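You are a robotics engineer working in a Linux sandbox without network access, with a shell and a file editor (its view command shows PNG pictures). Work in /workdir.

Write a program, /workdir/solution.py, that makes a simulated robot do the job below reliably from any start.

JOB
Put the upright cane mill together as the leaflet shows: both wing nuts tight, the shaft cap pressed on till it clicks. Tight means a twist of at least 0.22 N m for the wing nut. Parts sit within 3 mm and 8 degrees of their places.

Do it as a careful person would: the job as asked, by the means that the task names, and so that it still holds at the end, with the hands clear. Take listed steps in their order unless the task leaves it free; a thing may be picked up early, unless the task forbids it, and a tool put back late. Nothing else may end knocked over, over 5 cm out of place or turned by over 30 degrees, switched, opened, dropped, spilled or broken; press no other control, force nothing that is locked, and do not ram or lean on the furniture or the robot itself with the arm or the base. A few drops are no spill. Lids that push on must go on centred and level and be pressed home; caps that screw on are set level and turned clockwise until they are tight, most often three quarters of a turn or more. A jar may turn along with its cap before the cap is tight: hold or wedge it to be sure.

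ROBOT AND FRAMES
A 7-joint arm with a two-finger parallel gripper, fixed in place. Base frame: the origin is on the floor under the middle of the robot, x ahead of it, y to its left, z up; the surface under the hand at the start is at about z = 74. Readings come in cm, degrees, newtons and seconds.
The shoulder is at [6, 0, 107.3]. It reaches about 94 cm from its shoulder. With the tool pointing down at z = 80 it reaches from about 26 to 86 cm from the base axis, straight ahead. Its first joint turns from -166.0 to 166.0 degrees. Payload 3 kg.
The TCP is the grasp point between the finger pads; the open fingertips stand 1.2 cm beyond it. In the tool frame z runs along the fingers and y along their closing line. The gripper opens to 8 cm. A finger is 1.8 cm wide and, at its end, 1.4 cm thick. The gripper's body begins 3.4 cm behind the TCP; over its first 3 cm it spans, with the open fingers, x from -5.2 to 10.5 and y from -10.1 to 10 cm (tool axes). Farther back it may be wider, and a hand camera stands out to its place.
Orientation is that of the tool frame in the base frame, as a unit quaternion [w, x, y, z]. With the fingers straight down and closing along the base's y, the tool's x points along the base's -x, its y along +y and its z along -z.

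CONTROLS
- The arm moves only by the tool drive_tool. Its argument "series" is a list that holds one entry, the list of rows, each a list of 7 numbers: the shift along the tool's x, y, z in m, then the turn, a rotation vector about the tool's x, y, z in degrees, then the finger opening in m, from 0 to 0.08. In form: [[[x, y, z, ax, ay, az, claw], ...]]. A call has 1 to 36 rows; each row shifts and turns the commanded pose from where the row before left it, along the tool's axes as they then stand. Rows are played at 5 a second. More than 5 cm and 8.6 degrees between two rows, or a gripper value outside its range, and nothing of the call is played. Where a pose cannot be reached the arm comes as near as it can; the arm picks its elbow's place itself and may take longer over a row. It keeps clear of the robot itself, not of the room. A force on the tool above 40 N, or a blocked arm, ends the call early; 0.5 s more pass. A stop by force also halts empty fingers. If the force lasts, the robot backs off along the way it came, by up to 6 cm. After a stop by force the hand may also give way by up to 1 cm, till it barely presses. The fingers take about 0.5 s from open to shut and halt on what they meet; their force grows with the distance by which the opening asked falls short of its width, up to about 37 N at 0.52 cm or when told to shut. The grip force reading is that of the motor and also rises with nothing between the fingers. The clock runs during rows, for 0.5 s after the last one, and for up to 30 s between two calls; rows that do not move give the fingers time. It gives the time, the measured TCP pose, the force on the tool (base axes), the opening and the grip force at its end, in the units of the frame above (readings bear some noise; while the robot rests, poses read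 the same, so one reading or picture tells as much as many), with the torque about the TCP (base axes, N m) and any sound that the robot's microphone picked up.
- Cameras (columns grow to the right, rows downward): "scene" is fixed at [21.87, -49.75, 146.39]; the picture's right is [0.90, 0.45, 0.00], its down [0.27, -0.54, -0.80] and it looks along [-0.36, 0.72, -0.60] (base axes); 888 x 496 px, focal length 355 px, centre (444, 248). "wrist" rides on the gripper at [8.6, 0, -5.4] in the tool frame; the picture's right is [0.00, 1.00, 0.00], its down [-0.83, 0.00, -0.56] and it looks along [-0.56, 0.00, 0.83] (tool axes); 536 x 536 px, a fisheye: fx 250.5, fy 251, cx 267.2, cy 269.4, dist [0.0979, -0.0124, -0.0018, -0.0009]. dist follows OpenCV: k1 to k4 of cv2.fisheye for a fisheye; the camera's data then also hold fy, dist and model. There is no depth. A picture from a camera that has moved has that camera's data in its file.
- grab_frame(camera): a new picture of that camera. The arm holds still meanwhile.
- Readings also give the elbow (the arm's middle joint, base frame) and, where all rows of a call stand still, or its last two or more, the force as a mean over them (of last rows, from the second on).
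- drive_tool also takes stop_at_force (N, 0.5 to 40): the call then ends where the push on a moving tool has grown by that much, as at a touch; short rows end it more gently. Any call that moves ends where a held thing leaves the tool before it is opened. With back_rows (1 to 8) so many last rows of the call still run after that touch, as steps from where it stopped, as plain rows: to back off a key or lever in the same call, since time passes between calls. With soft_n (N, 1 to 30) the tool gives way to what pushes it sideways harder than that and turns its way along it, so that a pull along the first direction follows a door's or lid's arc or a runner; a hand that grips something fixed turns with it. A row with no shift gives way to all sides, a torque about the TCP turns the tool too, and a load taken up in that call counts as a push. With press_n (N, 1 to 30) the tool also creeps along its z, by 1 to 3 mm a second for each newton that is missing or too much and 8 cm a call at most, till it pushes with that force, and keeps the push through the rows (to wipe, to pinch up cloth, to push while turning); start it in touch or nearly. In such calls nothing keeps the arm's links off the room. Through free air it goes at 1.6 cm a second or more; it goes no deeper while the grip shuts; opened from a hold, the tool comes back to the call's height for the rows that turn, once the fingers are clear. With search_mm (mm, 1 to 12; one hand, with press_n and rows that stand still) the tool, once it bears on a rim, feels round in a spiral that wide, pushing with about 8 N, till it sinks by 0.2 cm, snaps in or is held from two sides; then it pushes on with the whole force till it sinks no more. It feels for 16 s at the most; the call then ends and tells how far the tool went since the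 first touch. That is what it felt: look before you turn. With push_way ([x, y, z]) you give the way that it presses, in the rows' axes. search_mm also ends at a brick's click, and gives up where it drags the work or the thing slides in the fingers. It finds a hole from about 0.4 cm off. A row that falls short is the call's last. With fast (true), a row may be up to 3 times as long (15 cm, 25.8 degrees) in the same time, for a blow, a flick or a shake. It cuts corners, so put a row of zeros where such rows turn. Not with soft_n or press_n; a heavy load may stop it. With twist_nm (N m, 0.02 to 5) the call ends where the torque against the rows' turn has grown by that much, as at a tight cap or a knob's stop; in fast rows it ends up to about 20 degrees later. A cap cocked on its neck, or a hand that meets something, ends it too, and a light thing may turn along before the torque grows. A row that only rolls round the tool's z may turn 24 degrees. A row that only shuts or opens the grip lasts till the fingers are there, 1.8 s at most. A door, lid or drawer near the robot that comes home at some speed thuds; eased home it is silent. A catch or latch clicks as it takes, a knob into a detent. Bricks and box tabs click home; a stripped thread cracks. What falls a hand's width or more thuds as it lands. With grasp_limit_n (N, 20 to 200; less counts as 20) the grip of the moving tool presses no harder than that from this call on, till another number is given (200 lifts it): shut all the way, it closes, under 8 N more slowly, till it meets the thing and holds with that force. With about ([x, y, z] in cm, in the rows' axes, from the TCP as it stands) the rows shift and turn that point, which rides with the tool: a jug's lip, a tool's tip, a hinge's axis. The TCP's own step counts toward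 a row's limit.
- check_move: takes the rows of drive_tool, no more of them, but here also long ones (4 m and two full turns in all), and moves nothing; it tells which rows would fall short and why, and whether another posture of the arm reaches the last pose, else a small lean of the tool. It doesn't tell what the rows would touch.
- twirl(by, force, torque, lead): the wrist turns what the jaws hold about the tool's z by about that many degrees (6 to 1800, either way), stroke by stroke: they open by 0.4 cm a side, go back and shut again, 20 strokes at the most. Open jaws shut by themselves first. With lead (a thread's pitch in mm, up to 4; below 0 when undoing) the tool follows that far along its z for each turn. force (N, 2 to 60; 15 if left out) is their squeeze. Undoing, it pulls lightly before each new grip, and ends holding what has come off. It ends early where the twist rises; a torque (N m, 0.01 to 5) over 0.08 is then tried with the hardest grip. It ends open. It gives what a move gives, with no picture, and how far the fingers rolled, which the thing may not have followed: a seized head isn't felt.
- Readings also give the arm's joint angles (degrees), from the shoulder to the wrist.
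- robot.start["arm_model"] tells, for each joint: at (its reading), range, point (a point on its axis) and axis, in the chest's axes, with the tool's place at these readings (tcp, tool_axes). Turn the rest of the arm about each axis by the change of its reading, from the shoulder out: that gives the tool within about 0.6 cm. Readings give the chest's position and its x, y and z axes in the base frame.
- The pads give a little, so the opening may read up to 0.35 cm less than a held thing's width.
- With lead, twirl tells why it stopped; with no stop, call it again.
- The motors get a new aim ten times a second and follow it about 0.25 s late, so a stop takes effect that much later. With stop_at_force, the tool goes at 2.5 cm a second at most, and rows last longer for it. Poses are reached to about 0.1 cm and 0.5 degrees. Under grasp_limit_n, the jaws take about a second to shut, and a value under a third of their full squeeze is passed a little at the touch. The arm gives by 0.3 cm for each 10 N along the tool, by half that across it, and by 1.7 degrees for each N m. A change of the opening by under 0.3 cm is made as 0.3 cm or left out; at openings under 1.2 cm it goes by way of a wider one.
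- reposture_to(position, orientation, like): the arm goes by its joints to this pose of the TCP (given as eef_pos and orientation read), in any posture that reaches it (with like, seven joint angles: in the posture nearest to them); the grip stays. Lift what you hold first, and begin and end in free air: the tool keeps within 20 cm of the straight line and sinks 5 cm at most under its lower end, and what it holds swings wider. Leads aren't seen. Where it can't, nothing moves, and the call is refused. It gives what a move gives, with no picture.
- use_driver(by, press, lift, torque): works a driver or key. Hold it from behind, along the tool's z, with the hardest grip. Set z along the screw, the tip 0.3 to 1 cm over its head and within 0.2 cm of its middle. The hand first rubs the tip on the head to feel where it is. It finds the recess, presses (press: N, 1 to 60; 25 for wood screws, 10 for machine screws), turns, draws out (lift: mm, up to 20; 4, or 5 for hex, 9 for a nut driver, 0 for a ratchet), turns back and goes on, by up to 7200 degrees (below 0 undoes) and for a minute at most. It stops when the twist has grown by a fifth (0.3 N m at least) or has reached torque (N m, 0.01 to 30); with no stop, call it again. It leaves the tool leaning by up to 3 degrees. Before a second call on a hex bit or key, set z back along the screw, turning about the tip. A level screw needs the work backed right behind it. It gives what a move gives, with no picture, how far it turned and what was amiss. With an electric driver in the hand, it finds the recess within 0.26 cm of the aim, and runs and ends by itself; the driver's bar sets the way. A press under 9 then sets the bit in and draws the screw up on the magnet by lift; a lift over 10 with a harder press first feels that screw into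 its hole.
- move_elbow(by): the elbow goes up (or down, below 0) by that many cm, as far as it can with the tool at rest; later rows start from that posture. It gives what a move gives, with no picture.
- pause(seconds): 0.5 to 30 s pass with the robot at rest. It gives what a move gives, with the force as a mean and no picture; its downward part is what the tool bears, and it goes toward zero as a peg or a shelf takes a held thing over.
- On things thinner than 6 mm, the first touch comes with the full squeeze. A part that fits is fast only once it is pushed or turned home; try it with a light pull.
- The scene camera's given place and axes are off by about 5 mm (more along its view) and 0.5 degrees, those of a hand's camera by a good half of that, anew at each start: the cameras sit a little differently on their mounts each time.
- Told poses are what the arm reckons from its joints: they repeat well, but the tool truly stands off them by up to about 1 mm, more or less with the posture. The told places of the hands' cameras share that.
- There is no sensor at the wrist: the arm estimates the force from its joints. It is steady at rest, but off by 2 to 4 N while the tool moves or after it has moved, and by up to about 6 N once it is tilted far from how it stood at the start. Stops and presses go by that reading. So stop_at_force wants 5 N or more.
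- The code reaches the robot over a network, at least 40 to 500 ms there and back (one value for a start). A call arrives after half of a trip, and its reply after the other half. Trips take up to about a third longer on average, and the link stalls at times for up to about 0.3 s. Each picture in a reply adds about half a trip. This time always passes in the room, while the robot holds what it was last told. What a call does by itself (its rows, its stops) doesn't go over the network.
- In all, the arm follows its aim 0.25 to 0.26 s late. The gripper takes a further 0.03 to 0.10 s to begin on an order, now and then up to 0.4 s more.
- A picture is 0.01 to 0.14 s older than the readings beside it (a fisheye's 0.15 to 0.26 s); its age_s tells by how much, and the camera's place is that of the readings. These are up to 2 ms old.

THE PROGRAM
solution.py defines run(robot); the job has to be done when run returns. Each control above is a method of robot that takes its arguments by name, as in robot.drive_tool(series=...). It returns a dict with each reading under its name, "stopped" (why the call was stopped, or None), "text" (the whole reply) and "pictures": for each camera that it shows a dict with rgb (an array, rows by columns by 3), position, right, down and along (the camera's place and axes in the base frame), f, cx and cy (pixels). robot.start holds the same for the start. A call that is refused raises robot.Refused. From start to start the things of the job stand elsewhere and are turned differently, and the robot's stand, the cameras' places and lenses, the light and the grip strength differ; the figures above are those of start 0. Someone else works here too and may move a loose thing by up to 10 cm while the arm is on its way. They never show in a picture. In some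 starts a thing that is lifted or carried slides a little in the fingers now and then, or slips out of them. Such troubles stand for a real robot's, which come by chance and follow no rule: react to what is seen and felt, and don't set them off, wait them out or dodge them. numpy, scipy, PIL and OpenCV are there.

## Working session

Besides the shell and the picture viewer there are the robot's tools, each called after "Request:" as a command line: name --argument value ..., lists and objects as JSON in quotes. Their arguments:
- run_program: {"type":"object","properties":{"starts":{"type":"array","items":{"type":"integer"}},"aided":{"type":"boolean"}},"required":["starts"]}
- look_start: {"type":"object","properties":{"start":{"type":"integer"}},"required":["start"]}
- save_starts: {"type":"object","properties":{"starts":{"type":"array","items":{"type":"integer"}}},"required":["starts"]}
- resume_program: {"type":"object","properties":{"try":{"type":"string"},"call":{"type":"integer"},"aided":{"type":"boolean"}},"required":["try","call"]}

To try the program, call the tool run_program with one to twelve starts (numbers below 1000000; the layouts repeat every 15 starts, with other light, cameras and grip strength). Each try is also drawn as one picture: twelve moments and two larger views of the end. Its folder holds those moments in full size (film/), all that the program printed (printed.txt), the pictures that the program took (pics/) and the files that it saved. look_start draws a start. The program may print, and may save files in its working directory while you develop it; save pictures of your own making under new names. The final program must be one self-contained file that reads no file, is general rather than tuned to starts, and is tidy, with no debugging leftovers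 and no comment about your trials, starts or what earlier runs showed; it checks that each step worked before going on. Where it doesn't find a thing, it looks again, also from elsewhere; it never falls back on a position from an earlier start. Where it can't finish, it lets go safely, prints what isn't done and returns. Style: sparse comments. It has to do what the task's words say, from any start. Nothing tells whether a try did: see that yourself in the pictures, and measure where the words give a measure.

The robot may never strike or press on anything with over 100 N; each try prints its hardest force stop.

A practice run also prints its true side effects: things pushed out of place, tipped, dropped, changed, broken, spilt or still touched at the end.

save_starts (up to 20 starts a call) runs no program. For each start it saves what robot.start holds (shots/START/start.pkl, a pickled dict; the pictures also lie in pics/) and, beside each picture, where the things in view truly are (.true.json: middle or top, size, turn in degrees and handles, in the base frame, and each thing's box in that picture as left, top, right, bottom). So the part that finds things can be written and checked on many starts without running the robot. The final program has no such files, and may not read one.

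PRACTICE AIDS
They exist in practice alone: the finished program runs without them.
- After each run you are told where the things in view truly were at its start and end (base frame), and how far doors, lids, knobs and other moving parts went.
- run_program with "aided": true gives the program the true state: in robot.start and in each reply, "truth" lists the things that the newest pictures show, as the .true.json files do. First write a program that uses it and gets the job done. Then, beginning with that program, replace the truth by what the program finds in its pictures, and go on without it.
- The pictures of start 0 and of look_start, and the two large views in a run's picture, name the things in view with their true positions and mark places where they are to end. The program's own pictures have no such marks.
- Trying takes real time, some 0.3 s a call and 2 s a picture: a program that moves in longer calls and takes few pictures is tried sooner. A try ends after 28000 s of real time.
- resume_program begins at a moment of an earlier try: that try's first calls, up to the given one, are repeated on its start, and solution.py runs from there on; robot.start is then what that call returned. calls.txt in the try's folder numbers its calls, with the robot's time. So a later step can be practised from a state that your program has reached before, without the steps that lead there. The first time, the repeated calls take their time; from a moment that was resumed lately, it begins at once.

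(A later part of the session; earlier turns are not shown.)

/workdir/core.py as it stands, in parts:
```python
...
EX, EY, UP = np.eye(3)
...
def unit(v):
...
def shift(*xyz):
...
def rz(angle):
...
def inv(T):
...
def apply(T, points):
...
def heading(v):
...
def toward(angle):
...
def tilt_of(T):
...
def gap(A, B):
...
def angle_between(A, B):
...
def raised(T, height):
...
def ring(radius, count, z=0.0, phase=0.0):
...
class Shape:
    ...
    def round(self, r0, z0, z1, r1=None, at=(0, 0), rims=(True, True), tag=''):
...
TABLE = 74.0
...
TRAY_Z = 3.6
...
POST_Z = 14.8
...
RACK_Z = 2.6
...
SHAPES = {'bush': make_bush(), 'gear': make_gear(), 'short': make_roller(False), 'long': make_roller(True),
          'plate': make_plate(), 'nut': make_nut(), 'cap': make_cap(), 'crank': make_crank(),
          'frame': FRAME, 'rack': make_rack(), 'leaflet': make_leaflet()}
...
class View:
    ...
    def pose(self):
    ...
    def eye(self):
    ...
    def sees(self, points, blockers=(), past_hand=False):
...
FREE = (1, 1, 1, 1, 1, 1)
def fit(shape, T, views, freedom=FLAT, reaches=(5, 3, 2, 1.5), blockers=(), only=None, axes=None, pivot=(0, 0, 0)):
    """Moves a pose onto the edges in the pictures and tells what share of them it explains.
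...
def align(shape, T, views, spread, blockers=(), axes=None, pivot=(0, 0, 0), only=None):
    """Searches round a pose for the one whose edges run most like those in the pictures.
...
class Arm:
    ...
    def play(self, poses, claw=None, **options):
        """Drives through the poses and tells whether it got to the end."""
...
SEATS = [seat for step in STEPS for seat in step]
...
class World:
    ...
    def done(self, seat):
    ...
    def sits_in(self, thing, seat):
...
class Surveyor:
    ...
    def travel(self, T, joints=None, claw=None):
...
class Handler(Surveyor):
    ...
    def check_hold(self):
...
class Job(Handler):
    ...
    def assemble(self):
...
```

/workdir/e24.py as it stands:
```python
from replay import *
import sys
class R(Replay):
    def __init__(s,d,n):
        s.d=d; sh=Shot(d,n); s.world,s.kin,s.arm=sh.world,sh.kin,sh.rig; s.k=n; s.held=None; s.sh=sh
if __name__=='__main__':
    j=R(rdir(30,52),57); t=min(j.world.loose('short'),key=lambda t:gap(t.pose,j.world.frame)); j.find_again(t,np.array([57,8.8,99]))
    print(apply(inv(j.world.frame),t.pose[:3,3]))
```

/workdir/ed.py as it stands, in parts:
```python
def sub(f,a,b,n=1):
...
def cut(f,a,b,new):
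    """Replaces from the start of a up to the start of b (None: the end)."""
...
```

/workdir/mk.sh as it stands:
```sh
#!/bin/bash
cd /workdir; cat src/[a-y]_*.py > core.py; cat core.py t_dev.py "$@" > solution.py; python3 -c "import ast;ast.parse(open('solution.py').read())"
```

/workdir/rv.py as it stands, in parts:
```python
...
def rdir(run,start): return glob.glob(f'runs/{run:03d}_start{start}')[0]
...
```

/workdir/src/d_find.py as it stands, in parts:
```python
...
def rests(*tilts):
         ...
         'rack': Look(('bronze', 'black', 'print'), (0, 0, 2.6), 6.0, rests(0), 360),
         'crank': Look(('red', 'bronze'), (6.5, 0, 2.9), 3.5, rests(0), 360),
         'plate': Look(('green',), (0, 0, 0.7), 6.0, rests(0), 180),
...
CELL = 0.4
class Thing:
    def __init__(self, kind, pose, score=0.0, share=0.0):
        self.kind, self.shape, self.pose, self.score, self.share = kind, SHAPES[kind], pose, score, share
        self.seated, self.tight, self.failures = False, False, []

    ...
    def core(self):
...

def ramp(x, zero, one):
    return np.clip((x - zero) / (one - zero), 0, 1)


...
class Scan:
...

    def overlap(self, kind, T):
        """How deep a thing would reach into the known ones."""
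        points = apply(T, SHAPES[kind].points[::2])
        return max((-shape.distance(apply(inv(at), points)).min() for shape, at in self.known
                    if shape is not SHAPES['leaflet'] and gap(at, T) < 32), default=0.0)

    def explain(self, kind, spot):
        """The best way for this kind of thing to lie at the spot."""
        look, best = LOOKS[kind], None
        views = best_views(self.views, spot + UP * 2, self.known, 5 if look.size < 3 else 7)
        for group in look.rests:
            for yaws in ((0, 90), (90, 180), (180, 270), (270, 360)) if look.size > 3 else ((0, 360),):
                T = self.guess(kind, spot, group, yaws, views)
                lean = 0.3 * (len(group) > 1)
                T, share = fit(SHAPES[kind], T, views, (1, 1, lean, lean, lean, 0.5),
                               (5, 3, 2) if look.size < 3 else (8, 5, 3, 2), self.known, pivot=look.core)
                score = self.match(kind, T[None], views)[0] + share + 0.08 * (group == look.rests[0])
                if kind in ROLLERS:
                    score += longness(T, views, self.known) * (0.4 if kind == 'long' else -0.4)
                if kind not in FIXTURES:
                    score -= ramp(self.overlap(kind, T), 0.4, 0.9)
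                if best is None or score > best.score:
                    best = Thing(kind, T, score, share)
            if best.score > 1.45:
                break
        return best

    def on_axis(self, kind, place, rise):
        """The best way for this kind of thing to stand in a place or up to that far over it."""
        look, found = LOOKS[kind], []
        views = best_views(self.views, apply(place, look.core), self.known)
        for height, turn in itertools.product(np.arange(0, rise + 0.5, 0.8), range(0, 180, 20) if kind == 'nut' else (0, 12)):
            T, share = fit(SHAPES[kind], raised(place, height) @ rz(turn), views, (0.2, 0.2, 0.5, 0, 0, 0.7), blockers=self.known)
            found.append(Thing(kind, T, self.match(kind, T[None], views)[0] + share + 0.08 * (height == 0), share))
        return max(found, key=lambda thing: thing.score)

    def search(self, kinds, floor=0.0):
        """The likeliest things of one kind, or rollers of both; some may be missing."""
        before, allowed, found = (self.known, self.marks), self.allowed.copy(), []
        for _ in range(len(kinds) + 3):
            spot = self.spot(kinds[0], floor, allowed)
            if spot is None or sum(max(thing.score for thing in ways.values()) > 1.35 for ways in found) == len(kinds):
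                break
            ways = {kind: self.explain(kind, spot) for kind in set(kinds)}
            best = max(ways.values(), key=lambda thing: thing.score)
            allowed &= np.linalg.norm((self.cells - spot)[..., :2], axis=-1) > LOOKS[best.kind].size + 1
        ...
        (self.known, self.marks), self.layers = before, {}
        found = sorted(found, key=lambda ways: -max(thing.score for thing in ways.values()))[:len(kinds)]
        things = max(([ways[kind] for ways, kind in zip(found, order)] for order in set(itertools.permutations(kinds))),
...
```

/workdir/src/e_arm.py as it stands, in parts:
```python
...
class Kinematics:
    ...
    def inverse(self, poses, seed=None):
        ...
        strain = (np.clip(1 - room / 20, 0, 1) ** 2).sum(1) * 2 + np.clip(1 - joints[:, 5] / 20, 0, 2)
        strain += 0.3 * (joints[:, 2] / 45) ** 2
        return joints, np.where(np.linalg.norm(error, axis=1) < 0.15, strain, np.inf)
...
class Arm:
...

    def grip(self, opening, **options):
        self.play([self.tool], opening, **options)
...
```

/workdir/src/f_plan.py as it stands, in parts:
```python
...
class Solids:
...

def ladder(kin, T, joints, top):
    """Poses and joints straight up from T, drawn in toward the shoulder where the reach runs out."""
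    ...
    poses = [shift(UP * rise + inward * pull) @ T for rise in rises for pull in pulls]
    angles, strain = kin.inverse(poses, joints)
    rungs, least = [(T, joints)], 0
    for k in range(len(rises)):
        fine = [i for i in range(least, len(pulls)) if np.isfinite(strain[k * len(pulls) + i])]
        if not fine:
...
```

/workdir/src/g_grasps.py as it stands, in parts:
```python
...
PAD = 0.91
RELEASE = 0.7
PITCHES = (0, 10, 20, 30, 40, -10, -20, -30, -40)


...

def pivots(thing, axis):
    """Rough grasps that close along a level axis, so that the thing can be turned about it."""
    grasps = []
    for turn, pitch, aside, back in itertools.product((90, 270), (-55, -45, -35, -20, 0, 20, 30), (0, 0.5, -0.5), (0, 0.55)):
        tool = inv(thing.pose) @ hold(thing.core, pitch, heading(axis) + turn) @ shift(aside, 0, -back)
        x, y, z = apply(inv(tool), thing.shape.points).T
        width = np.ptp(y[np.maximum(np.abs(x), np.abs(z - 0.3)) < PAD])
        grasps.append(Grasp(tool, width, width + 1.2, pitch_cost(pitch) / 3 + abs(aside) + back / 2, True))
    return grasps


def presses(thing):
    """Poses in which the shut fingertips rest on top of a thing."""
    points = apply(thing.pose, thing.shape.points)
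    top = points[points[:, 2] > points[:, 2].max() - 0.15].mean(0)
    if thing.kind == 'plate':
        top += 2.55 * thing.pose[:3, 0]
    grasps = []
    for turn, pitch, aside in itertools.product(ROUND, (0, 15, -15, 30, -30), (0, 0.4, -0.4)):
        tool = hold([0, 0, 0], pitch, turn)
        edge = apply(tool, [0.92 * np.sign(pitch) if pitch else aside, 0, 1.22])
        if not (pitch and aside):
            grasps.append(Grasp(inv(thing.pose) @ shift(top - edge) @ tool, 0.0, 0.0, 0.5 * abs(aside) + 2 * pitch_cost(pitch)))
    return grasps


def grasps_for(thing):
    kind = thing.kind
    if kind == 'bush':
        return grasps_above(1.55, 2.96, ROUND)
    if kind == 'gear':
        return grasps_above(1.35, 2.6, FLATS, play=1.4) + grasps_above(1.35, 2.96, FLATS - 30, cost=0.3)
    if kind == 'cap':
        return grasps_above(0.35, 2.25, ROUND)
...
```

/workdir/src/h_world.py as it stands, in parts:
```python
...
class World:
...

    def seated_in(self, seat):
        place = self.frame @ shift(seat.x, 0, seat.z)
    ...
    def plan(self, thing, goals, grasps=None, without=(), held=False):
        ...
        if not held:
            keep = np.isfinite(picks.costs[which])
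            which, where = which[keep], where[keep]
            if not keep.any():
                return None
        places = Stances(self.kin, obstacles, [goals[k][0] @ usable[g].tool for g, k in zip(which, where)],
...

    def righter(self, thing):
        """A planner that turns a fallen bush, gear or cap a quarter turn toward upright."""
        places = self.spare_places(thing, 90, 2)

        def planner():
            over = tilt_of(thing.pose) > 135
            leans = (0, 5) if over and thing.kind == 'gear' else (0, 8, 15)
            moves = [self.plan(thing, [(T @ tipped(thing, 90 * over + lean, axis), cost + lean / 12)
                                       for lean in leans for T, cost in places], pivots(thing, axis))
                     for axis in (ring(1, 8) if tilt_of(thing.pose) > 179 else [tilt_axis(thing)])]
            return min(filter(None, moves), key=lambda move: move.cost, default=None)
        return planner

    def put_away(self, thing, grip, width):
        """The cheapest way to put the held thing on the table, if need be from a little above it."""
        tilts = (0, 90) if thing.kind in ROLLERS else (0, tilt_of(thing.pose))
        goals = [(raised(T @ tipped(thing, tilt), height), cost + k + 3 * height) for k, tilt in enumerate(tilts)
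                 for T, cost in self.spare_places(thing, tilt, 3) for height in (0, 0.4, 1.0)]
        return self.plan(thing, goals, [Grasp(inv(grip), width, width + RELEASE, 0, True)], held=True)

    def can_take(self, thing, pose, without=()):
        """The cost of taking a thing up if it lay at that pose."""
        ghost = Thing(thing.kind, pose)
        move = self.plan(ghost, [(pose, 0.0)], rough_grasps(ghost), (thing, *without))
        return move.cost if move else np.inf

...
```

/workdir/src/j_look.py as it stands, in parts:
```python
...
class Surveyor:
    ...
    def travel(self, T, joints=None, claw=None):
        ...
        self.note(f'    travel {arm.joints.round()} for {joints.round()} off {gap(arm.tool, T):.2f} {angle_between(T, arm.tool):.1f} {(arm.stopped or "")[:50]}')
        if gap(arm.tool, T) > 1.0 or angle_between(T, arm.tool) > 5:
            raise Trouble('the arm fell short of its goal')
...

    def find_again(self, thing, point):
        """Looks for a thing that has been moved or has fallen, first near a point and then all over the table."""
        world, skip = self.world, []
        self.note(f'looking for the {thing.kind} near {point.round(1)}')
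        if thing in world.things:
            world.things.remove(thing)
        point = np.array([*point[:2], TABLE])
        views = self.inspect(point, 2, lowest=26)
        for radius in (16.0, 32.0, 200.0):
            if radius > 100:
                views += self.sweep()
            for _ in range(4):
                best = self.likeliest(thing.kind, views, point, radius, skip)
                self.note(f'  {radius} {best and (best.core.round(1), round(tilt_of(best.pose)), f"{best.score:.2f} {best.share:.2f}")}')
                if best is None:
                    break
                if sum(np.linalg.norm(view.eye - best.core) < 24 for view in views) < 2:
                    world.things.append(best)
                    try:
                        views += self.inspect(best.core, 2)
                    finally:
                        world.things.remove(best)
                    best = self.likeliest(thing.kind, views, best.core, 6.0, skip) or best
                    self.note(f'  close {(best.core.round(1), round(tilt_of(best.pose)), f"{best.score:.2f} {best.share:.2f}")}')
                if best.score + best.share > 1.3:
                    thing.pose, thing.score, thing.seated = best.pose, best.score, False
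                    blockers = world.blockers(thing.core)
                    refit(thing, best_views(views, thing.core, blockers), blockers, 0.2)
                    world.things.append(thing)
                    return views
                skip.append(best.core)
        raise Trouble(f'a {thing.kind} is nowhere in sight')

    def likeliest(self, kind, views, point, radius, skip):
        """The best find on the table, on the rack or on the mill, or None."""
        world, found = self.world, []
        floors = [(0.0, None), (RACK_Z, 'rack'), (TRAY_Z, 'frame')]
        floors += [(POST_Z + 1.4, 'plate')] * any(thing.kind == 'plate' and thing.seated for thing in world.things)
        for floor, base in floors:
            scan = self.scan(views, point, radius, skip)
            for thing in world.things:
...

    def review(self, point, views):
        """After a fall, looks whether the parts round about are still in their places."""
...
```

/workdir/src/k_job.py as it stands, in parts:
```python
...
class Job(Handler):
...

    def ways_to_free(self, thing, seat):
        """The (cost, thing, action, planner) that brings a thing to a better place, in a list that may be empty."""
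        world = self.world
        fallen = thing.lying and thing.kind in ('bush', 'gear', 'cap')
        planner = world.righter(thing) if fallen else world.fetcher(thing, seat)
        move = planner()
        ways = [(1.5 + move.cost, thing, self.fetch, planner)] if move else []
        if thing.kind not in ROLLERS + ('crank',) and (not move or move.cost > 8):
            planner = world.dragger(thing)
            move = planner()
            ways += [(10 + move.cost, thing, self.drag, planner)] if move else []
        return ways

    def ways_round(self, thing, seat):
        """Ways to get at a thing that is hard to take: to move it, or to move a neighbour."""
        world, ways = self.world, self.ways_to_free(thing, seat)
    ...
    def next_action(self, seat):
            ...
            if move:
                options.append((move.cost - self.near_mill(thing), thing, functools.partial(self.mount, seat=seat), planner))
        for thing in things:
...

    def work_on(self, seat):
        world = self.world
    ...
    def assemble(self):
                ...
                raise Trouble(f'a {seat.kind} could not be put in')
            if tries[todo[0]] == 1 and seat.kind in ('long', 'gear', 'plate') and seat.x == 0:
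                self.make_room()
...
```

```bash
cd /workdir; python3 - <<'EOF'
from ed import *
F='d_find.py'
sub(F,"'crank': Look(('red', 'bronze'), (6.5, 0, 2.9), 3.5, rests(0), 360)","'crank': Look(('red', 'bronze'), (6.5, 0, 2.9), 3.5, rests(0, (0, 9.9), 90, -90), 360)")
sub(F,"self.seated, self.tight, self.failures = False, False, []","self.first_pose, self.seated, self.tight, self.failures = pose, False, False, []")
cut(F,"    def overlap(self","    def on_axis(",'''    def overlap(self, kind, T):
        """How deep a thing would reach into the known ones or the table; below 0 it would float."""
        points = apply(T, SHAPES[kind].points[::2])
        return max([TABLE - points[:, 2].min()] + [-shape.distance(apply(inv(at), points)).min() for shape, at in self.known
                                                   if shape is not SHAPES['leaflet'] and gap(at, T) < 32])

    def judge(self, kind, T, share, views):
        """A thing at that pose, scored by its colour, its edges and how well it would rest and show there."""
        score = self.match(kind, T[None], views)[0] + share
        if kind in ROLLERS:
            score += longness(T, views, self.known) * (0.4 if kind == 'long' else -0.4)
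        if kind not in FIXTURES:
            shown = sorted(view.sees(apply(T, probes(kind)[0]), self.known).mean() for view in views)[-2:]
            score -= ramp(abs(self.overlap(kind, T)), 0.4, 0.9) + 0.6 * ramp(np.mean(shown), 0.45, 0.1)
        return Thing(kind, T, score, share)

    def explain(self, kind, spot):
        """The best way for this kind of thing to rest on a level floor at the spot."""
        look, found = LOOKS[kind], []
        views = best_views(self.views, spot + UP * 2, self.known, 5 if look.size < 3 else 7)
        for group in look.rests:
            for yaws in ((0, 90), (90, 180), (180, 270), (270, 360)) if look.size > 3 else ((0, 180), (180, 360)):
                lean = 0.3 * (len(group) > 1)
                T, share = fit(SHAPES[kind], self.guess(kind, spot, group, yaws, views), views, (1, 1, lean, lean, lean, 0.5),
                               (5, 3, 2) if look.size < 3 else (8, 5, 3, 2), self.known, pivot=look.core)
                found.append(self.judge(kind, T, share, views))
                found[-1].score += 0.08 * (group == look.rests[0])
            if best_of(found).score > 1.45:
                break
        return best_of(found)

    def aloft(self, kind, heights):
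        """The point in space that shows most of the thing's colour unexplained, or None."""
        look = LOOKS[kind]
        seen = np.array([ramp(self.level(look.colours[0], height), 0.35, 1) * self.allowed for height in heights])
        seen = ndimage.gaussian_filter(seen, np.array([1 / (heights[1] - heights[0]), 1 / CELL, 1 / CELL]) * min(look.size, 2))
        k, i, j = np.unravel_index(seen.argmax(), seen.shape)
        return self.cells[i, j] + UP * heights[k] if seen.max() > 0.05 else None

    def anyhow(self, kind, point):
        """The best way for this kind of thing to hang or lean near a point in space."""
        look, shape, random = LOOKS[kind], SHAPES[kind], np.random.default_rng(0)
        views, turns = best_views(self.views, point, self.known, 3), Rotation.random(160, random_state=0)
        places, found = np.tile(point, (len(turns), 1)), []
        for shrink in (1, 0.7, 0.4, 0.2):
            tried = np.repeat(places, 12, 0) + random.normal(0, 0.4 * look.size * shrink, (12 * len(turns), 3))
            turned = Rotation.from_rotvec(random.normal(0, 0.3 * shrink * (look.size > 1.55), tried.shape)) * turns[np.arange(len(tried)) // 12]
            poses = np.tile(np.eye(4), (len(tried), 1, 1))
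            poses[:, :3, :3], poses[:, :3, 3] = turned.as_matrix(), tried - turned.apply(look.core)
            scores = self.match(kind, poses, views)
            best = scores.reshape(-1, 12).argmax(1) + np.arange(0, len(tried), 12)
            places, turns = tried[best], turned[best]
        for T in poses[best[np.argsort(-scores[best])[:100 if look.size < 1.55 else 20]]]:
            found.append(fit(shape, T, views, (1, 1, 1, 1.5, 1.5, 1.5), (7, 5, 3), self.known, pivot=look.core))
        found = sorted(found, key=lambda pair: -pair[1] - 0.5 * self.match(kind, pair[0][None], views)[0])[:6]
        return best_of(self.polish(kind, T) for T, _ in found)

    def polish(self, kind, T):
        look, views = LOOKS[kind], best_views(self.views, apply(T, LOOKS[kind].core), self.known)
        T = align(SHAPES[kind], T, views, (0.2, 0.2, 0.2, *[8 / max(look.size, 1)] * 3), self.known, pivot=look.core)
        return self.judge(kind, *fit(SHAPES[kind], T, views, FREE, (3, 2, 2), self.known, pivot=look.core), views)

''')
sub(F,"        return max(found, key=lambda thing: thing.score)\n\n    def search","        return best_of(found)\n\n    def search")
sub(F,"best = max(ways.values(), key=lambda thing: thing.score)","best = best_of(ways.values())")
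sub(F,"sum(max(thing.score for thing in ways.values()) > 1.35 for ways in found)","sum(best_of(ways.values()).score > 1.35 for ways in found)")
sub(F,"key=lambda ways: -max(thing.score for thing in ways.values()))","key=lambda ways: -best_of(ways.values()).score)")
sub(F,"for _ in range(len(kinds) + 3):","for _ in range(len(kinds) + 4):")
sub(F,"def ramp(x, zero, one):","def best_of(things):\n    return max(filter(None, things), key=lambda thing: thing.score, default=None)\n\n\ndef ramp(x, zero, one):")

F='j_look.py'
cut(F,"    def find_again(","    def review(",'''    def find_again(self, thing, point):
        """Looks for a thing that has been moved or has fallen, first near a point and then all over the table."""
        world, rejected = self.world, []
        self.note(f'looking for the {thing.kind} near {point.round(1)}')
        if thing in world.things:
            world.things.remove(thing)
        point = np.array([*point[:2], TABLE])
        views = self.inspect(point, 2, lowest=26)
        for radius in (16.0, 32.0, 200.0):
            if radius > 100:
                views += self.sweep()
            for _ in range(3):
                best = self.likeliest(thing.kind, views, point, radius, [other.core for other in rejected])
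                self.note(f'  {radius} {best and (best.core.round(1), round(tilt_of(best.pose)), f"{best.score:.2f} {best.share:.2f}")}')
                if best is None:
                    break
                best = self.look_closer(best, views)
                self.note(f'  close {(best.core.round(1), round(tilt_of(best.pose)), f"{best.score:.2f} {best.share:.2f}")} view {getattr(views[-1], "n", 0)}')
                if best.score + best.share > 1.45:
                    return self.take_for(thing, best, views)
                rejected.append(best)
        best = best_of(other for other in rejected if other.share > 0.28 and other.score > 0.85)
        if best is None:
            raise Trouble(f'a {thing.kind} is nowhere in sight')
        return self.take_for(thing, best, views)

    def take_for(self, thing, find, views):
        thing.pose, thing.score, thing.seated = find.pose, find.score, False
        blockers = self.world.blockers(thing.core)
        refit(thing, best_views(views, thing.core, blockers), blockers, 0.2)
        self.world.things.append(thing)
        return views

    def look_closer(self, find, views):
        """Adds close pictures of a find and gives the best account of it."""
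        world, kind = self.world, find.kind
        world.things.append(find)
        try:
            views += self.inspect(find.core, 3 if world.on_mill(find) else 2)
        finally:
            world.things.remove(find)
        best, scan = self.likeliest(kind, views, find.core, 6.0, [], False), self.scan(views, find.core, 6.0)
        if best is None or best.score + best.share < 2.0:
            others = [scan.polish(kind, find.pose), scan.anyhow(kind, (best or find).core)]
            self.note(f'    {[t and (t.core.round(1), round(tilt_of(t.pose)), f"{t.score:.2f} {t.share:.2f}") for t in [best] + others]}')
            for other in others:
                other.score -= 0.1
            best = best_of([best, *others])
        return best

    def likeliest(self, kind, views, point, radius, skip, aloft=True):
        """The best find on the table, on the rack or on the mill, or None."""
        world, found = self.world, []
        floors = [(0.0, None), (RACK_Z, 'rack'), (TRAY_Z, 'frame')]
        floors += [(POST_Z + 1.4, 'plate')] * any(thing.kind == 'plate' and thing.seated for thing in world.things)
        for floor, base in floors:
            scan = self.scan(views, point, radius, skip)
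            for thing in world.things:
                if thing.kind == base:
                    scan.allowed = scan.allowed & (thing.shape.distance(apply(inv(thing.pose), scan.cells + UP * (floor - 0.1))) < 0.3)
            if not floor:
                found += [scan.on_axis(kind, world.seat_goals(seat)[0][0], seat.entry) for seat in world.open_seats()
                          if seat.kind == kind and np.linalg.norm((world.seat_goals(seat)[0][0][:3, 3] - point)[:2]) < radius]
            if base == 'frame' and aloft and scan.allowed.any():
                spot = scan.aloft(kind, np.arange(TRAY_Z + 0.5, 25, 0.8))
                found += [] if spot is None else [scan.anyhow(kind, spot)]
            if scan.allowed.any():
                found += scan.search([kind], floor)
        return best_of(thing for thing in found if thing.score > 0.7 and all(np.linalg.norm(thing.core - at) > 1 for at in skip))

''')

F='g_grasps.py'
cut(F,"def pivots(","def presses(",'''def pivots(thing, axis):
    """Rough grasps that close along a level axis, so that the thing can be turned about it."""
    grasps, centre = [], apply(thing.pose, HANDLE) if thing.kind == 'crank' else thing.core
    for turn, pitch, aside, back in itertools.product((90, 270), (-55, -45, -35, -20, 0, 20, 30), (0, 0.5, -0.5), (0, 0.55)):
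        tool = inv(thing.pose) @ hold(centre, pitch, heading(axis) + turn) @ shift(aside, 0, -back)
        x, y, z = apply(inv(tool), thing.shape.points).T
        width = np.ptp(y[np.maximum(np.abs(x), np.abs(z - 0.3)) < PAD])
        grasps.append(Grasp(tool, width, width + 1.2, pitch_cost(pitch) / 3 + abs(aside) + back / 2, True))
    return grasps


def snatches(thing):
    """Rough grasps with a level closing line, for a thing that lies anyhow; the two pads should face each other's touch."""
    points, own, grasps = apply(thing.pose, thing.shape.points), Obstacles([(thing.shape, thing.pose)], -np.inf), []
    rises = np.arange(-0.3, min(points[:, 2].max() - thing.core[2], 3) + 0.3, 0.4)
    for turn, pitch, rise, aside in itertools.product(range(0, 180, 12), (0, 25, -25, 50, -50), rises, (0, 0.6, -0.6)):
        tool = hold(thing.core + UP * rise + toward(turn) * aside, pitch, turn)
        x, y, z = apply(inv(tool), points).T
        out = np.maximum(np.abs(x), np.abs(z - 0.3)) - PAD
        if (out < -0.15).sum() > 8:
            low, high = y[out < -0.15].min(), y[out < -0.15].max()
            width, slope = high - low, np.ptp(y[out < 0.3]) - (high - low)
            left, right = (np.c_[x, z][(out < -0.15) & (np.abs(y - side) < 0.06)] for side in (low, high))
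            skew, tool = cKDTree(left).query(right)[0].min() / max(width, 0.1), tool @ shift(0, (low + high) / 2, 0)
            opening = width + slope + 0.9
            if slope < 0.25 and skew < 0.4 and 0.6 < width < 6.6 and min(
                    own.room(raised(tool, height), opening)[1] for height in (0, 1, 2)) > 0.15:
                cost = 1 + 6 * skew + 6 * slope + pitch_cost(pitch) / 3 + (abs(aside) + abs(rise)) / 2
                grasps += [Grasp(inv(thing.pose) @ tool @ rz(side), width, opening, cost, True) for side in (0, 180)]
    return grasps


''')
sub(F,"RELEASE = 0.7\n","RELEASE = 0.7\nHANDLE = (14.75, 0, 7.0)\n")

F='h_world.py'
sub(F,"""            keep = np.isfinite(picks.costs[which])
""","""            keep = np.isfinite(picks.costs[which])
            if keep.sum() > 9000:
                keep = np.isin(which, handiest(np.array(costs), picks, 3000 // len(goals)))
""")
sub('f_plan.py',"def ladder(",'''def handiest(costs, stances, count):
    """The indices of the few cheapest stances."""
    costs, found = costs.astype(float), []
    while len(found) < count and np.isfinite((choice := cheapest(costs, (stances, np.arange(len(costs)))))[1]):
        found.append(choice[0])
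        costs[choice[0]] = np.inf
    return found


def ladder(''')
cut(F,"    def righter(","    def put_away(",'''    def righter(self, thing):
        """A planner that turns a fallen thing a quarter turn toward upright; the crank goes back on its rest."""
        places = self.spare_places(thing, 90, 2)

        def planner():
            over = tilt_of(thing.pose) > 135
            if thing.kind == 'crank':
                goals = [(T @ resting('crank', 0, 9.9), cost + 3) for T, cost in places] + [(thing.first_pose, 0.0)]
                return self.plan(thing, goals, pivots(thing, thing.pose[:3, 0]))
            leans = (0, 5) if over and thing.kind == 'gear' else (0, 8, 15)
            moves = [self.plan(thing, [(T @ tipped(thing, 90 * over + lean, axis), cost + lean / 12)
                                       for lean in leans for T, cost in places], pivots(thing, axis))
                     for axis in (ring(1, 8) if tilt_of(thing.pose) > 179 else [tilt_axis(thing)])]
            return min(filter(None, moves), key=lambda move: move.cost, default=None)
        return planner

    def rescuer(self, thing):
        """A planner that takes a thing however it can and lays it on a spare place, much as it lay."""
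        tilt = tilt_of(thing.pose)
        usual = min((abs(group[0][0]) for group in LOOKS[thing.kind].rests[:4] if len(group) == 1), key=lambda rest: abs(rest - tilt))
        places = self.spare_places(thing, usual, 2)
        return lambda: self.plan(thing, [(raised(T @ tipped(thing, lean), height), cost + abs(lean - usual) / 20 + 2 * height)
                                         for lean in (usual, tilt) for T, cost in places for height in (0, 0.6)], snatches(thing))

''')
sub(F,"    def seated_in(self, seat):",'''    def on_table_top(self, thing):
        return apply(thing.pose, thing.shape.corners)[:, 2].min() < TABLE + 0.6

    def on_mill(self, thing):
        x, y, _ = apply(inv(self.frame), thing.core)
        return abs(x) < 15 and abs(y) < 7 and not self.on_table_top(thing)

    def seated_in(self, seat):''')

F='k_job.py'
cut(F,"    def ways_to_free(","    def ways_round(",'''    def ways_to_free(self, thing, seat):
        """The (cost, thing, action, planner) that bring a thing to a better place, in a list that may be empty."""
        world, ways = self.world, []
        fallen = thing.lying and thing.kind not in ROLLERS + ('plate',)
        means = [(1.5, self.fetch, world.righter if fallen else functools.partial(world.fetcher, seat=seat))]
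        if world.on_table_top(thing) and thing.kind not in ROLLERS + ('crank',):
            means.append((10, self.drag, world.dragger))
        for extra, action, make_planner in means + [(3 if world.on_mill(thing) else 14, self.fetch, world.rescuer)]:
            if all(way[0] > extra for way in ways):
                planner = make_planner(thing)
                move = planner()
                ways += [(extra + move.cost, thing, action, planner)] if move else []
        return ways

''')
sub(F,"""            if tries[todo[0]] == 1 and seat.kind in""","""            self.clear_mill()
            if tries[todo[0]] == 1 and seat.kind in""")
sub(F,"    def work_on(self, seat):",'''    def clear_mill(self):
        """Takes off what has fallen onto the mill, unless it can go straight to an open seat."""
        world = self.world
        for thing in filter(world.on_mill, world.loose()):
            while thing in world.things and world.on_mill(thing) and len(thing.failures) < 6:
                if any(seat.kind == thing.kind and world.to_seat(thing, seat) for seat in world.open_seats()):
                    break
                way = min(self.ways_to_free(thing, last_seat(thing)), key=lambda way: way[0], default=None)
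                if way is None:
                    break
                self.attempt(*way[1:])

    def work_on(self, seat):''')
sub(F,"options.append((move.cost - self.near_mill(thing), thing,","options.append((move.cost - self.near_mill(thing) - 20 * world.on_mill(thing), thing,")

F='e_arm.py'
sub(F,"strain += 0.3 * (joints[:, 2] / 45) ** 2","strain += 0.3 * (joints[:, 2] / 45) ** 2 + np.clip(np.abs(joints[:, 4]) / 25 - 3.2, 0, 2)")
sub(F,"    def grip(self, opening",'''    def raise_elbow(self):
        try:
            self.read(self.robot.move_elbow(by=30))
        except self.robot.Refused as refusal:
            raise Trouble(f'a move was refused: {refusal}')

    def grip(self, opening''')
sub('f_plan.py',"""    angles, strain = kin.inverse(poses, joints)
""","""    angles, strain = kin.inverse(poses, joints)
    if np.isinf(strain[:len(pulls)]).all():
        angles, strain = kin.solve(np.array(poses))
""")
sub('j_look.py',"""        if gap(arm.tool, T) > 1.0 or angle_between(T, arm.tool) > 5:""","""        if abs(arm.joints[2]) > abs(joints[2]) + 35:
            arm.raise_elbow()
            self.note(f'    elbow {arm.joints.round()} off {gap(arm.tool, T):.2f} {angle_between(T, arm.tool):.1f} {(arm.stopped or "")[:50]}')
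        if gap(arm.tool, T) > 1.3 or angle_between(T, arm.tool) > 5:""")
EOF
./mk.sh; cat > e30.py <<'EOF'
from e24 import *
import time
np.set_printoptions(precision=2,suppress=True,linewidth=200)
def again(run,start,n,kind,pt,near=None):
    j=R(rdir(run,start),n); j.n=n
    t=min(j.world.loose(kind),key=lambda t:np.linalg.norm(t.core[:2]-(near or pt)[:2]))
    t0=time.time(); j.find_again(t,np.array(pt)); print('=>',t.core,tilt_of(t.pose),t.pose[:3,2],'%.0fs'%(time.time()-t0)); return j,t
if __name__=='__main__':
    j,t=again(31,74,42,'bush',[44.6,43,94.5])
    job=Job.__new__(Job); job.world=j.world
    t0=time.time(); print(j.world.on_mill(t),[(round(w[0],1),w[2].__name__,w[3].__qualname__) for w in job.ways_to_free(t,last_seat(t))],time.time()-t0)
    pickle.dump((t.pose),open('v/bush74.pkl','wb'))
EOF
python3 e30.py
```

```text
looking for the bush near [44.6 43.  94.5]
  16.0 (array([44.5, 46.6, 79.4]), 73, '1.35 0.52')
    [(array([44.6, 46.9, 79. ]), 70, '1.22 0.34'), (array([44.5, 46.7, 79.4]), 73, '1.41 0.49'), (array([44.5, 46.7, 79.4]), 73, '1.41 0.50')]
  close (array([44.5, 46.7, 79.4]), 73, '1.31 0.50') view 47
=> [44.49 46.66 79.41] 72.46098823892851 [-0.42  0.85  0.3 ] 9s
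True [(np.float64(8.3), 'fetch', 'World.rescuer.<locals>.<lambda>')] 8.24671196937561
```

```bash
cd /workdir; cat > t_drop.py <<'EOF'


# ---- deliberate drops (practice only)
import os
N = int(''.join(c for c in os.getcwd().split('start')[-1] if c.isdigit()) or 0)
RNG = np.random.default_rng(N)
SETS = [dict(bush=[1, 1, 0, 1, 0, 0, 1, 0, 1]), dict(long=[1, 2], short=[1, 0, 1]), dict(gear=[1, 1, 0, 2, 0, 1]), dict(plate=[1, 2], cap=[1, 2]),
        dict(nut=[1, 1, 0, 1], cap=[1]), dict(crank=[2, 1], cap=[2, 1]), dict(crank=[2, 2], gear=[1, 0, 1]), dict(bush=[0, 0, 0, 1, 1, 0, 1], nut=[1], crank=[1])]
DROPS = {k: list(v) for k, v in SETS[N % len(SETS)].items()}
def insert(s, move, seat):
    todo = DROPS.get(seat.kind)
    how = todo.pop(0) if todo and not s.world.sits_in(s.held, seat) else 0
    if how:
        arm = s.arm
        if how == 1:
            back = unit((s.held.pose - move.goal)[:3, 3] * [1, 1, 0])
            s.travel(shift(back * RNG.uniform(0.7, 6)) @ raised(move.goal, seat.entry + 1.5 + 3 * (seat.kind != 'plate') * RNG.random()) @ inv(s.grip), move.to_joints)
        else:
            s.rise(RNG.uniform(4, 16))
        s.note(f'DROP {seat.kind} at {apply(inv(s.world.frame), (arm.tool @ s.grip)[:3, 3])}')
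        arm.grip(min(8, s.width + 2)); arm.play([arm.tool] * 4); arm.grip(0)
        s.check_hold()
    return Job.insert(s, move, seat)
def tighten(s, nut): nut.tight = True
DevJob.insert, DevJob.tighten = insert, tighten
def body(job):
    work_on = job.work_on
    def limited(seat):
        if not any(DROPS.values()) and not any(not job.world.done(x) for x in SEATS if x.kind in DROPS): raise SystemError('drops done')
        work_on(seat)
    job.work_on = limited
    job.assemble()
EOF
./mk.sh t_drop.py; grep -n "cwd\|runs/" runs/031_start60/printed.txt | head -2
```

```text
(no output)
```

Request:
run_program --starts '[80,81,82,83,84,85,86,87]'

```text
start 80: the program ran to its end; ended at 1022 s after 471 calls; force stops 0; side effects: none; picture: runs/032_start80/film.png
truly, at the start (base frame, cm): bronze bush middle [49.1, 44.5, 75.1], turned -68.0 degrees; bronze bush middle [59.8, 44.5, 75.1], turned 72.0 degrees; bronze bush middle [64.8, 26.9, 75.1], turned -158.0 degrees; bronze bush middle [45.1, 23.0, 75.1], turned 177.0 degrees; bronze bush middle [55.1, 36.1, 75.1], turned -40.0 degrees; bronze bush middle [43.1, 30.8, 75.1], turned -54.0 degrees; short roller middle [17.3, 58.1, 80.5], turned -133.0 degrees; black gear middle [67.3, 49.0, 75.1], turned 42.0 degrees; long drive roller middle [-8.8, 65.6, 82.6], turned 138.0 degrees; black gear middle [52.7, 17.4, 75.1], turned -153.0 degrees; short roller middle [20.6, 80.1, 80.5], turned 103.0 degrees; black gear middle [48.6, 56.6, 75.1], turned 170.0 degrees; green bridge plate middle [18.1, 43.4, 74.7], turned -41.0 degrees; red crank middle [-0.4, 69.7, 81.4], turned -45.0 degrees; wing nut middle [35.5, 31.9, 74.7], turned -36.0 degrees; wing nut middle [35.3, 22.2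, 74.7], turned 126.0 degrees
truly, at the end (base frame, cm): bronze bush middle [30.4, 57.2, 79.3], turned 96.0 degrees; bronze bush middle [34.9, 73.7, 75.1], turned 133.0 degrees; bronze bush middle [30.4, 57.2, 89.9], turned 149.0 degrees; bronze bush middle [26.8, 60.9, 79.3], turned -74.0 degrees; bronze bush middle [34.1, 53.7, 79.3], turned -1.0 degrees; short roller middle [26.9, 60.9, 85.0], turned 19.0 degrees; black gear middle [34.0, 53.7, 87.5], turned 19.0 degrees; long drive roller middle [30.4, 57.2, 87.0], turned 75.0 degrees; black gear middle [30.4, 57.2, 87.5], turned -45.0 degrees; short roller middle [34.1, 53.7, 84.9], turned -160.0 degrees; black gear middle [26.9, 60.9, 87.5], turned -161.0 degrees; green bridge plate middle [30.4, 57.2, 89.5], turned -45.0 degrees; red crank middle [-0.4, 69.7, 81.4], turned -45.0 degrees; wing nut middle [53.3, 33.2, 74.7], turned 24.0 degrees; wing nut middle [35.3, 22.2, 74.7], turned 126.0 degrees; black shaft cap middle [41.8, 41.6, 75.0], turned -26.0 degrees
Trouble('no bush can be reached') | seated 12 troubles 6 pics 122 cpu 235 MB 355

start 81: the program ran to its end; ended at 1079 s after 433 calls; force stops 0; side effects: none; picture: runs/032_start81/film.png
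truly, at the start (base frame, cm): bronze bush middle [55.0, 12.5, 75.1], turned 154.0 degrees; bronze bush middle [57.3, 29.2, 75.1], turned -178.0 degrees; bronze bush middle [53.9, 38.3, 75.1], turned -165.0 degrees; bronze bush middle [46.3, 17.2, 75.1], turned 99.0 degrees; bronze bush middle [50.1, 8.2, 75.1], turned 131.0 degrees; bronze bush middle [47.9, 29.9, 75.1], turned 156.0 degrees; short roller middle [29.8, 78.1, 80.5], turned -12.0 degrees; black gear middle [36.7, 36.7, 75.1], turned 26.0 degrees; long drive roller middle [29.2, 67.7, 82.6], turned -51.0 degrees; black gear middle [62.0, 6.3, 75.1], turned 171.0 degrees; short roller middle [16.7, 84.0, 80.5], turned 99.0 degrees; black gear middle [78.5, 26.7, 75.1], turned 43.0 degrees; green bridge plate middle [26.7, 33.8, 74.7], turned -39.0 degrees; red crank middle [3.5, 55.7, 81.4], turned -40.0 degrees; wing nut middle [61.9, 50.0, 74.7], turned 71.0 degrees; wing nut middle [65.4, 36.1, 74.7], turned -44.0 degrees
truly, at the end (base frame, cm): bronze bush middle [57.3, 29.2, 75.1], turned -178.0 degrees; bronze bush middle [33.9, 53.8, 79.3], turned 104.0 degrees; short roller middle [43.2, 81.1, 76.5], turned 34.0 degrees; black gear middle [36.7, 36.7, 75.1], turned 26.0 degrees; long drive roller middle [37.5, 50.3, 87.0], turned -105.0 degrees; black gear middle [62.0, 6.3, 75.1], turned 171.0 degrees; short roller middle [33.9, 53.8, 84.9], turned -40.0 degrees; black gear middle [78.5, 26.7, 75.1], turned 43.0 degrees; green bridge plate middle [26.7, 33.8, 74.7], turned -39.0 degrees; red crank middle [3.4, 55.7, 81.4], turned -40.0 degrees; wing nut middle [66.4, 19.2, 74.7], turned 101.0 degrees; wing nut middle [65.4, 36.1, 74.7], turned -44.0 degrees; black shaft cap middle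 [47.0, 30.6, 75.0], turned 104.0 degrees; roller block middle [7.8, 59.9, 76.8], turned -41.0 degrees; leaflet middle [64.8, 72.1, 87.3], turned -52.0 degrees
Trouble('a short is nowhere in sight') | seated 5 troubles 11 pics 134 cpu 442 MB 354

start 82: the program ran to its end; ended at 1571 s after 595 calls; force stops 1, the hardest at 43 N; side effects: none; picture: runs/032_start82/film.png
truly, at the start (base frame, cm): bronze bush middle [37.7, -12.4, 75.1], turned 85.0 degrees; bronze bush middle [55.0, -35.2, 75.1], turned -15.0 degrees; bronze bush middle [62.3, -27.5, 75.1], turned 110.0 degrees; bronze bush middle [45.7, 0.3, 75.1], turned -78.0 degrees; bronze bush middle [50.7, 10.0, 75.1], turned 8.0 degrees; bronze bush middle [71.8, -30.3, 75.1], turned -9.0 degrees; short roller middle [47.3, 18.6, 80.5], turned -17.0 degrees; black gear middle [50.1, -10.4, 75.1], turned -119.0 degrees; long drive roller middle [66.6, 58.4, 82.6], turned -65.0 degrees; black gear middle [69.8, -14.6, 75.1], turned 104.0 degrees; short roller middle [67.9, 50.9, 76.4], turned -89.0 degrees; black gear middle [38.0, -5.2, 75.1], turned -60.0 degrees; green bridge plate middle [37.5, 15.8, 74.7], turned -84.0 degrees; red crank middle [42.1, 47.1, 81.4], turned -89.0 degrees; wing nut middle [34.9, -19.0, 74.7], turned -172.0 degrees; wing nut middle [63.4, -3.3, 74.7], turned 164.0 degrees
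truly, at the end (base frame, cm): bronze bush middle [37.7, -12.4, 75.1], turned 85.0 degrees; bronze bush middle [62.3, -27.5, 75.1], turned 110.0 degrees; bronze bush middle [55.5, -42.7, 75.1], turned -157.0 degrees; green bridge plate middle [37.3, 15.8, 74.7], turned -85.0 degrees; red crank middle [42.1, 47.1, 81.4], turned -89.0 degrees; wing nut middle [34.9, -19.0, 74.7], turned -172.0 degrees; wing nut middle [47.9, -27.8, 74.7], turned -46.0 degrees; black shaft cap middle [62.6, -9.4, 75.0], turned 52.0 degrees
SystemError('drops done') | seated 9 troubles 7 pics 169 cpu 497 MB 355

start 83: the program ran to its end; ended at 2119 s after 742 calls; force stops 1, the hardest at 40 N; side effects: yd shaft cap on the floor; picture: runs/032_start83/film.png
truly, at the start (base frame, cm): bronze bush middle [40.8, 0.5, 75.1], turned 173.0 degrees; bronze bush middle [41.1, -23.4, 75.1], turned -28.0 degrees; bronze bush middle [74.6, -26.3, 75.1], turned 12.0 degrees; bronze bush middle [48.1, -33.1, 75.1], turned 124.0 degrees; bronze bush middle [48.8, -19.1, 75.1], turned -122.0 degrees; bronze bush middle [58.1, -14.8, 75.1], turned 180.0 degrees; short roller middle [76.3, 34.1, 80.5], turned -68.0 degrees; black gear middle [49.0, -11.0, 75.1], turned -146.0 degrees; long drive roller middle [39.6, 19.0, 82.6], turned -111.0 degrees; black gear middle [68.3, -4.9, 75.1], turned -19.0 degrees; short roller middle [72.6, 19.9, 80.5], turned -12.0 degrees; black gear middle [59.1, -6.5, 75.1], turned -126.0 degrees; green bridge plate middle [48.6, 8.9, 74.7], turned 91.0 degrees; red crank middle [45.7, 46.2, 81.4], turned -93.0 degrees; wing nut middle [79.2, -11.4, 74.7], turned -87.0 degrees; black shaft cap middle [59.8, -28.3, 75.0], turned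 -85.0 degrees
truly, at the end (base frame, cm): bronze bush middle [62.0, 14.0, 89.9], turned -94.0 degrees; bronze bush middle [62.0, 19.0, 89.9], turned -103.0 degrees; short roller middle [62.1, 19.0, 84.9], turned 94.0 degrees; black gear middle [62.0, 14.0, 87.5], turned -90.0 degrees; long drive roller middle [62.1, 14.0, 87.0], turned -151.0 degrees; black gear middle [62.1, 8.9, 87.5], turned -26.0 degrees; short roller middle [62.1, 8.9, 84.9], turned -85.0 degrees; black gear middle [62.0, 19.0, 87.5], turned -24.0 degrees; green bridge plate middle [62.0, 14.0, 89.5], turned 90.0 degrees; red crank middle [62.1, 6.5, 95.8], turned -90.0 degrees; wing nut middle [62.0, 25.5, 92.1], turned 0.0 degrees; roller block middle [51.6, 45.3, 76.8], turned -93.0 degrees
Trouble('a cap is nowhere in sight') | seated 16 troubles 6 pics 238 cpu 686 MB 419

start 84: the program ran to its end; ended at 1448 s after 592 calls; force stops 0; side effects: none; picture: runs/032_start84/film.png
truly, at the start (base frame, cm): bronze bush middle [64.8, -5.7, 75.1], turned -107.0 degrees; bronze bush middle [70.9, 0.8, 75.1], turned -43.0 degrees; bronze bush middle [50.2, -8.2, 75.1], turned 5.0 degrees; bronze bush middle [58.7, -21.1, 75.1], turned 86.0 degrees; bronze bush middle [71.7, -15.4, 75.1], turned 75.0 degrees; short roller middle [85.5, 33.7, 80.5], turned -56.0 degrees; black gear middle [57.8, -13.2, 75.1], turned 59.0 degrees; long drive roller middle [50.2, 47.0, 82.6], turned -138.0 degrees; black gear middle [71.6, -7.1, 75.1], turned 10.0 degrees; short roller middle [60.7, 29.9, 80.5], turned 2.0 degrees; black gear middle [81.1, -9.8, 75.1], turned -74.0 degrees; green bridge plate middle [50.9, 19.4, 74.7], turned -87.0 degrees; red crank middle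 [62.6, 52.8, 81.4], turned -74.0 degrees; wing nut middle [73.8, -23.5, 74.7], turned 46.0 degrees; wing nut middle [87.5, -20.0, 74.7], turned -100.0 degrees; black shaft cap middle [57.9, 16.6, 75.0], turned -157.0 degrees
truly, at the end (base frame, cm): bronze bush middle [72.0, 19.1, 89.9], turned -44.0 degrees; bronze bush middle [71.9, 24.1, 89.9], turned -71.0 degrees; short roller middle [72.0, 13.9, 84.9], turned -27.0 degrees; black gear middle [72.0, 19.1, 87.5], turned -90.0 degrees; long drive roller middle [72.0, 19.1, 87.0], turned 150.0 degrees; black gear middle [72.0, 13.9, 87.5], turned -26.0 degrees; short roller middle [71.9, 24.1, 84.9], turned 155.0 degrees; black gear middle [71.9, 24.2, 87.5], turned -26.0 degrees; green bridge plate middle [71.9, 19.0, 89.5], turned 90.0 degrees; red crank middle [62.6, 52.8, 81.4], turned -74.0 degrees; wing nut middle [71.2, 2.8, 75.2], turned -165.0 degrees; wing nut middle [76.3, -1.1, 75.2], turned -45.0 degrees; black shaft cap middle [57.9, 16.6, 75.0], turned -157.0 degrees; leaflet middle [104.7, 20.1, 87.3], turned -92.0 degrees
Trouble('a nut could not be put in') | seated 13 troubles 10 pics 179 cpu 453 MB 416

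start 85: the program ran to its end; ended at 856 s after 462 calls; force stops 0; side effects: yd crank on the floor; picture: runs/032_start85/film.png
truly, at the start (base frame, cm): bronze bush middle [51.8, 24.5, 75.1], turned 110.0 degrees; bronze bush middle [47.1, 16.5, 75.1], turned -125.0 degrees; bronze bush middle [60.7, 9.3, 75.1], turned -138.0 degrees; bronze bush middle [51.9, 3.9, 75.1], turned 18.0 degrees; bronze bush middle [60.6, 46.9, 75.1], turned 105.0 degrees; bronze bush middle [60.3, 16.9, 75.1], turned 98.0 degrees; short roller middle [29.6, 72.2, 80.5], turned -81.0 degrees; black gear middle [80.0, 36.6, 75.1], turned 142.0 degrees; long drive roller middle [19.8, 42.0, 82.6], turned -137.0 degrees; black gear middle [57.9, 28.2, 75.1], turned -59.0 degrees; short roller middle [27.3, 77.0, 76.4], turned 125.0 degrees; black gear middle [68.2, 13.2, 75.1], turned -114.0 degrees; green bridge plate middle [33.3, 31.0, 74.7], turned 107.0 degrees; red crank middle [10.1, 56.9, 81.4], turned -53.0 degrees; wing nut middle [86.3, 24.6, 74.7], turned -84.0 degrees; wing nut middle [75.2, 9.9, 74.7], turned -172.0 degrees
truly, at the end (base frame, cm): bronze bush middle [48.1, 39.5, 89.9], turned 150.0 degrees; bronze bush middle [44.6, 43.1, 89.9], turned 59.0 degrees; bronze bush middle [41.0, 46.8, 89.9], turned 149.0 degrees; short roller middle [41.0, 46.8, 84.9], turned -41.0 degrees; black gear middle [48.1, 39.5, 87.5], turned -161.0 degrees; long drive roller middle [44.6, 43.1, 87.0], turned -165.0 degrees; black gear middle [44.6, 43.1, 87.5], turned -45.0 degrees; short roller middle [48.1, 39.5, 84.9], turned 140.0 degrees; black gear middle [41.0, 46.8, 87.5], turned 19.0 degrees; green bridge plate middle [44.6, 43.2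, 89.5], turned 135.0 degrees; red crank middle [26.7, 31.0, 1.3], turned -80.0 degrees; wing nut middle [36.4, 51.3, 92.1], turned 29.0 degrees; wing nut middle [52.7, 35.0, 92.1], turned -110.0 degrees; black shaft cap middle [67.2, 23.1, 75.0], turned -98.0 degrees; roller block middle [15.2, 60.1, 76.8], turned -53.0 degrees
Trouble('a crank is nowhere in sight') | seated 15 troubles 4 pics 117 cpu 188 MB 355

start 86: the program ran to its end; ended at 556 s after 253 calls; force stops 0; side effects: yd gear1 on the floor; picture: runs/032_start86/film.png
truly, at the start (base frame, cm): bronze bush middle [29.4, 26.6, 75.1], turned 1.0 degrees; bronze bush middle [53.2, 8.6, 75.1], turned 63.0 degrees; bronze bush middle [40.3, 21.0, 75.1], turned 111.0 degrees; bronze bush middle [50.4, 48.2, 75.1], turned 116.0 degrees; bronze bush middle [59.4, 48.3, 75.1], turned 179.0 degrees; bronze bush middle [69.6, 13.4, 75.1], turned -73.0 degrees; short roller middle [2.9, 56.0, 80.5], turned -49.0 degrees; black gear middle [52.8, 27.5, 75.1], turned -113.0 degrees; long drive roller middle [11.7, 46.4, 82.6], turned 102.0 degrees; black gear middle [84.1, 22.0, 75.1], turned 163.0 degrees; short roller middle [34.6, 68.3, 80.5], turned 151.0 degrees; black gear middle [59.4, 19.2, 75.1], turned 74.0 degrees; green bridge plate middle [30.0, 37.1, 74.7], turned 143.0 degrees; red crank middle [10.2, 59.1, 81.4], turned -45.0 degrees; wing nut middle [69.4, 27.3, 74.7], turned -106.0 degrees; wing nut middle [85.0, 32.9, 74.7], turned 164.0 degrees
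truly, at the end (base frame, cm): bronze bush middle [29.4, 26.6, 75.1], turned 1.0 degrees; bronze bush middle [53.2, 8.6, 75.1], turned 63.0 degrees; bronze bush middle [69.6, 13.4, 75.1], turned -73.0 degrees; short roller middle [44.6, 43.0, 84.9], turned 80.0 degrees; long drive roller middle [41.0, 46.7, 87.0], turned 74.0 degrees; black gear middle [37.5, 50.3, 87.5], turned -161.0 degrees; short roller middle [37.5, 50.3, 84.9], turned 79.0 degrees; black gear middle [41.0, 46.7, 87.5], turned 135.0 degrees; green bridge plate middle [30.0, 37.1, 74.7], turned 143.0 degrees; red crank middle [10.2, 59.1, 81.4], turned -45.0 degrees; wing nut middle [69.4, 27.3, 74.7], turned -106.0 degrees; wing nut middle [85.0, 32.9, 74.7], turned 164.0 degrees; black shaft cap middle [46.2, 13.6, 75.0], turned -8.0 degrees
Trouble('a gear is nowhere in sight') | seated 8 troubles 3 pics 72 cpu 138 MB 355

start 87: the program ran to its end; ended at 753 s after 392 calls; force stops 1, the hardest at 40 N; side effects: yd bush3 on the floor; picture: runs/032_start87/film.png
truly, at the start (base frame, cm): bronze bush middle [57.0, 48.3, 75.1], turned 43.0 degrees; bronze bush middle [65.9, 45.3, 75.1], turned 86.0 degrees; bronze bush middle [38.6, 21.1, 75.1], turned -125.0 degrees; bronze bush middle [48.0, 11.1, 75.1], turned -38.0 degrees; bronze bush middle [56.2, 36.7, 75.1], turned 71.0 degrees; bronze bush middle [52.1, 18.1, 75.1], turned -72.0 degrees; short roller middle [32.6, 67.6, 80.5], turned -12.0 degrees; black gear middle [43.5, 60.3, 75.1], turned -79.0 degrees; long drive roller middle [25.0, 82.0, 82.6], turned 43.0 degrees; black gear middle [45.4, 27.8, 75.1], turned -57.0 degrees; short roller middle [0.1, 57.7, 80.5], turned 75.0 degrees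; black gear middle [63.6, 18.6, 75.1], turned -32.0 degrees; green bridge plate middle [24.9, 38.2, 74.7], turned -32.0 degrees; red crank middle [3.5, 68.5, 81.4], turned -48.0 degrees; wing nut middle [66.2, 33.3, 74.7], turned 126.0 degrees; wing nut middle [52.0, 51.9, 74.7], turned -1.0 degrees
truly, at the end (base frame, cm): bronze bush middle [34.0, 53.8, 89.9], turned -62.0 degrees; bronze bush middle [-1.8, 19.0, 5.9], turned 12.0 degrees; short roller middle [30.4, 57.3, 84.9], turned 79.0 degrees; black gear middle [37.6, 50.2, 87.5], turned -161.0 degrees; long drive roller middle [34.0, 53.8, 87.0], turned -165.0 degrees; black gear middle [34.0, 53.8, 87.5], turned -44.0 degrees; short roller middle [37.6, 50.1, 84.9], turned 19.0 degrees; black gear middle [30.4, 57.3, 87.5], turned 19.0 degrees; green bridge plate middle [34.0, 53.8, 89.5], turned 135.0 degrees; red crank middle [3.5, 68.5, 81.4], turned -48.0 degrees; wing nut middle [66.2, 33.3, 74.7], turned 126.0 degrees; wing nut middle [54.4, 40.3, 74.8], turned 26.0 degrees; black shaft cap middle [43.2, 18.0, 75.0], turned 54.0 degrees
Trouble('a bush is nowhere in sight') | seated 11 troubles 6 pics 110 cpu 141 MB 356
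```

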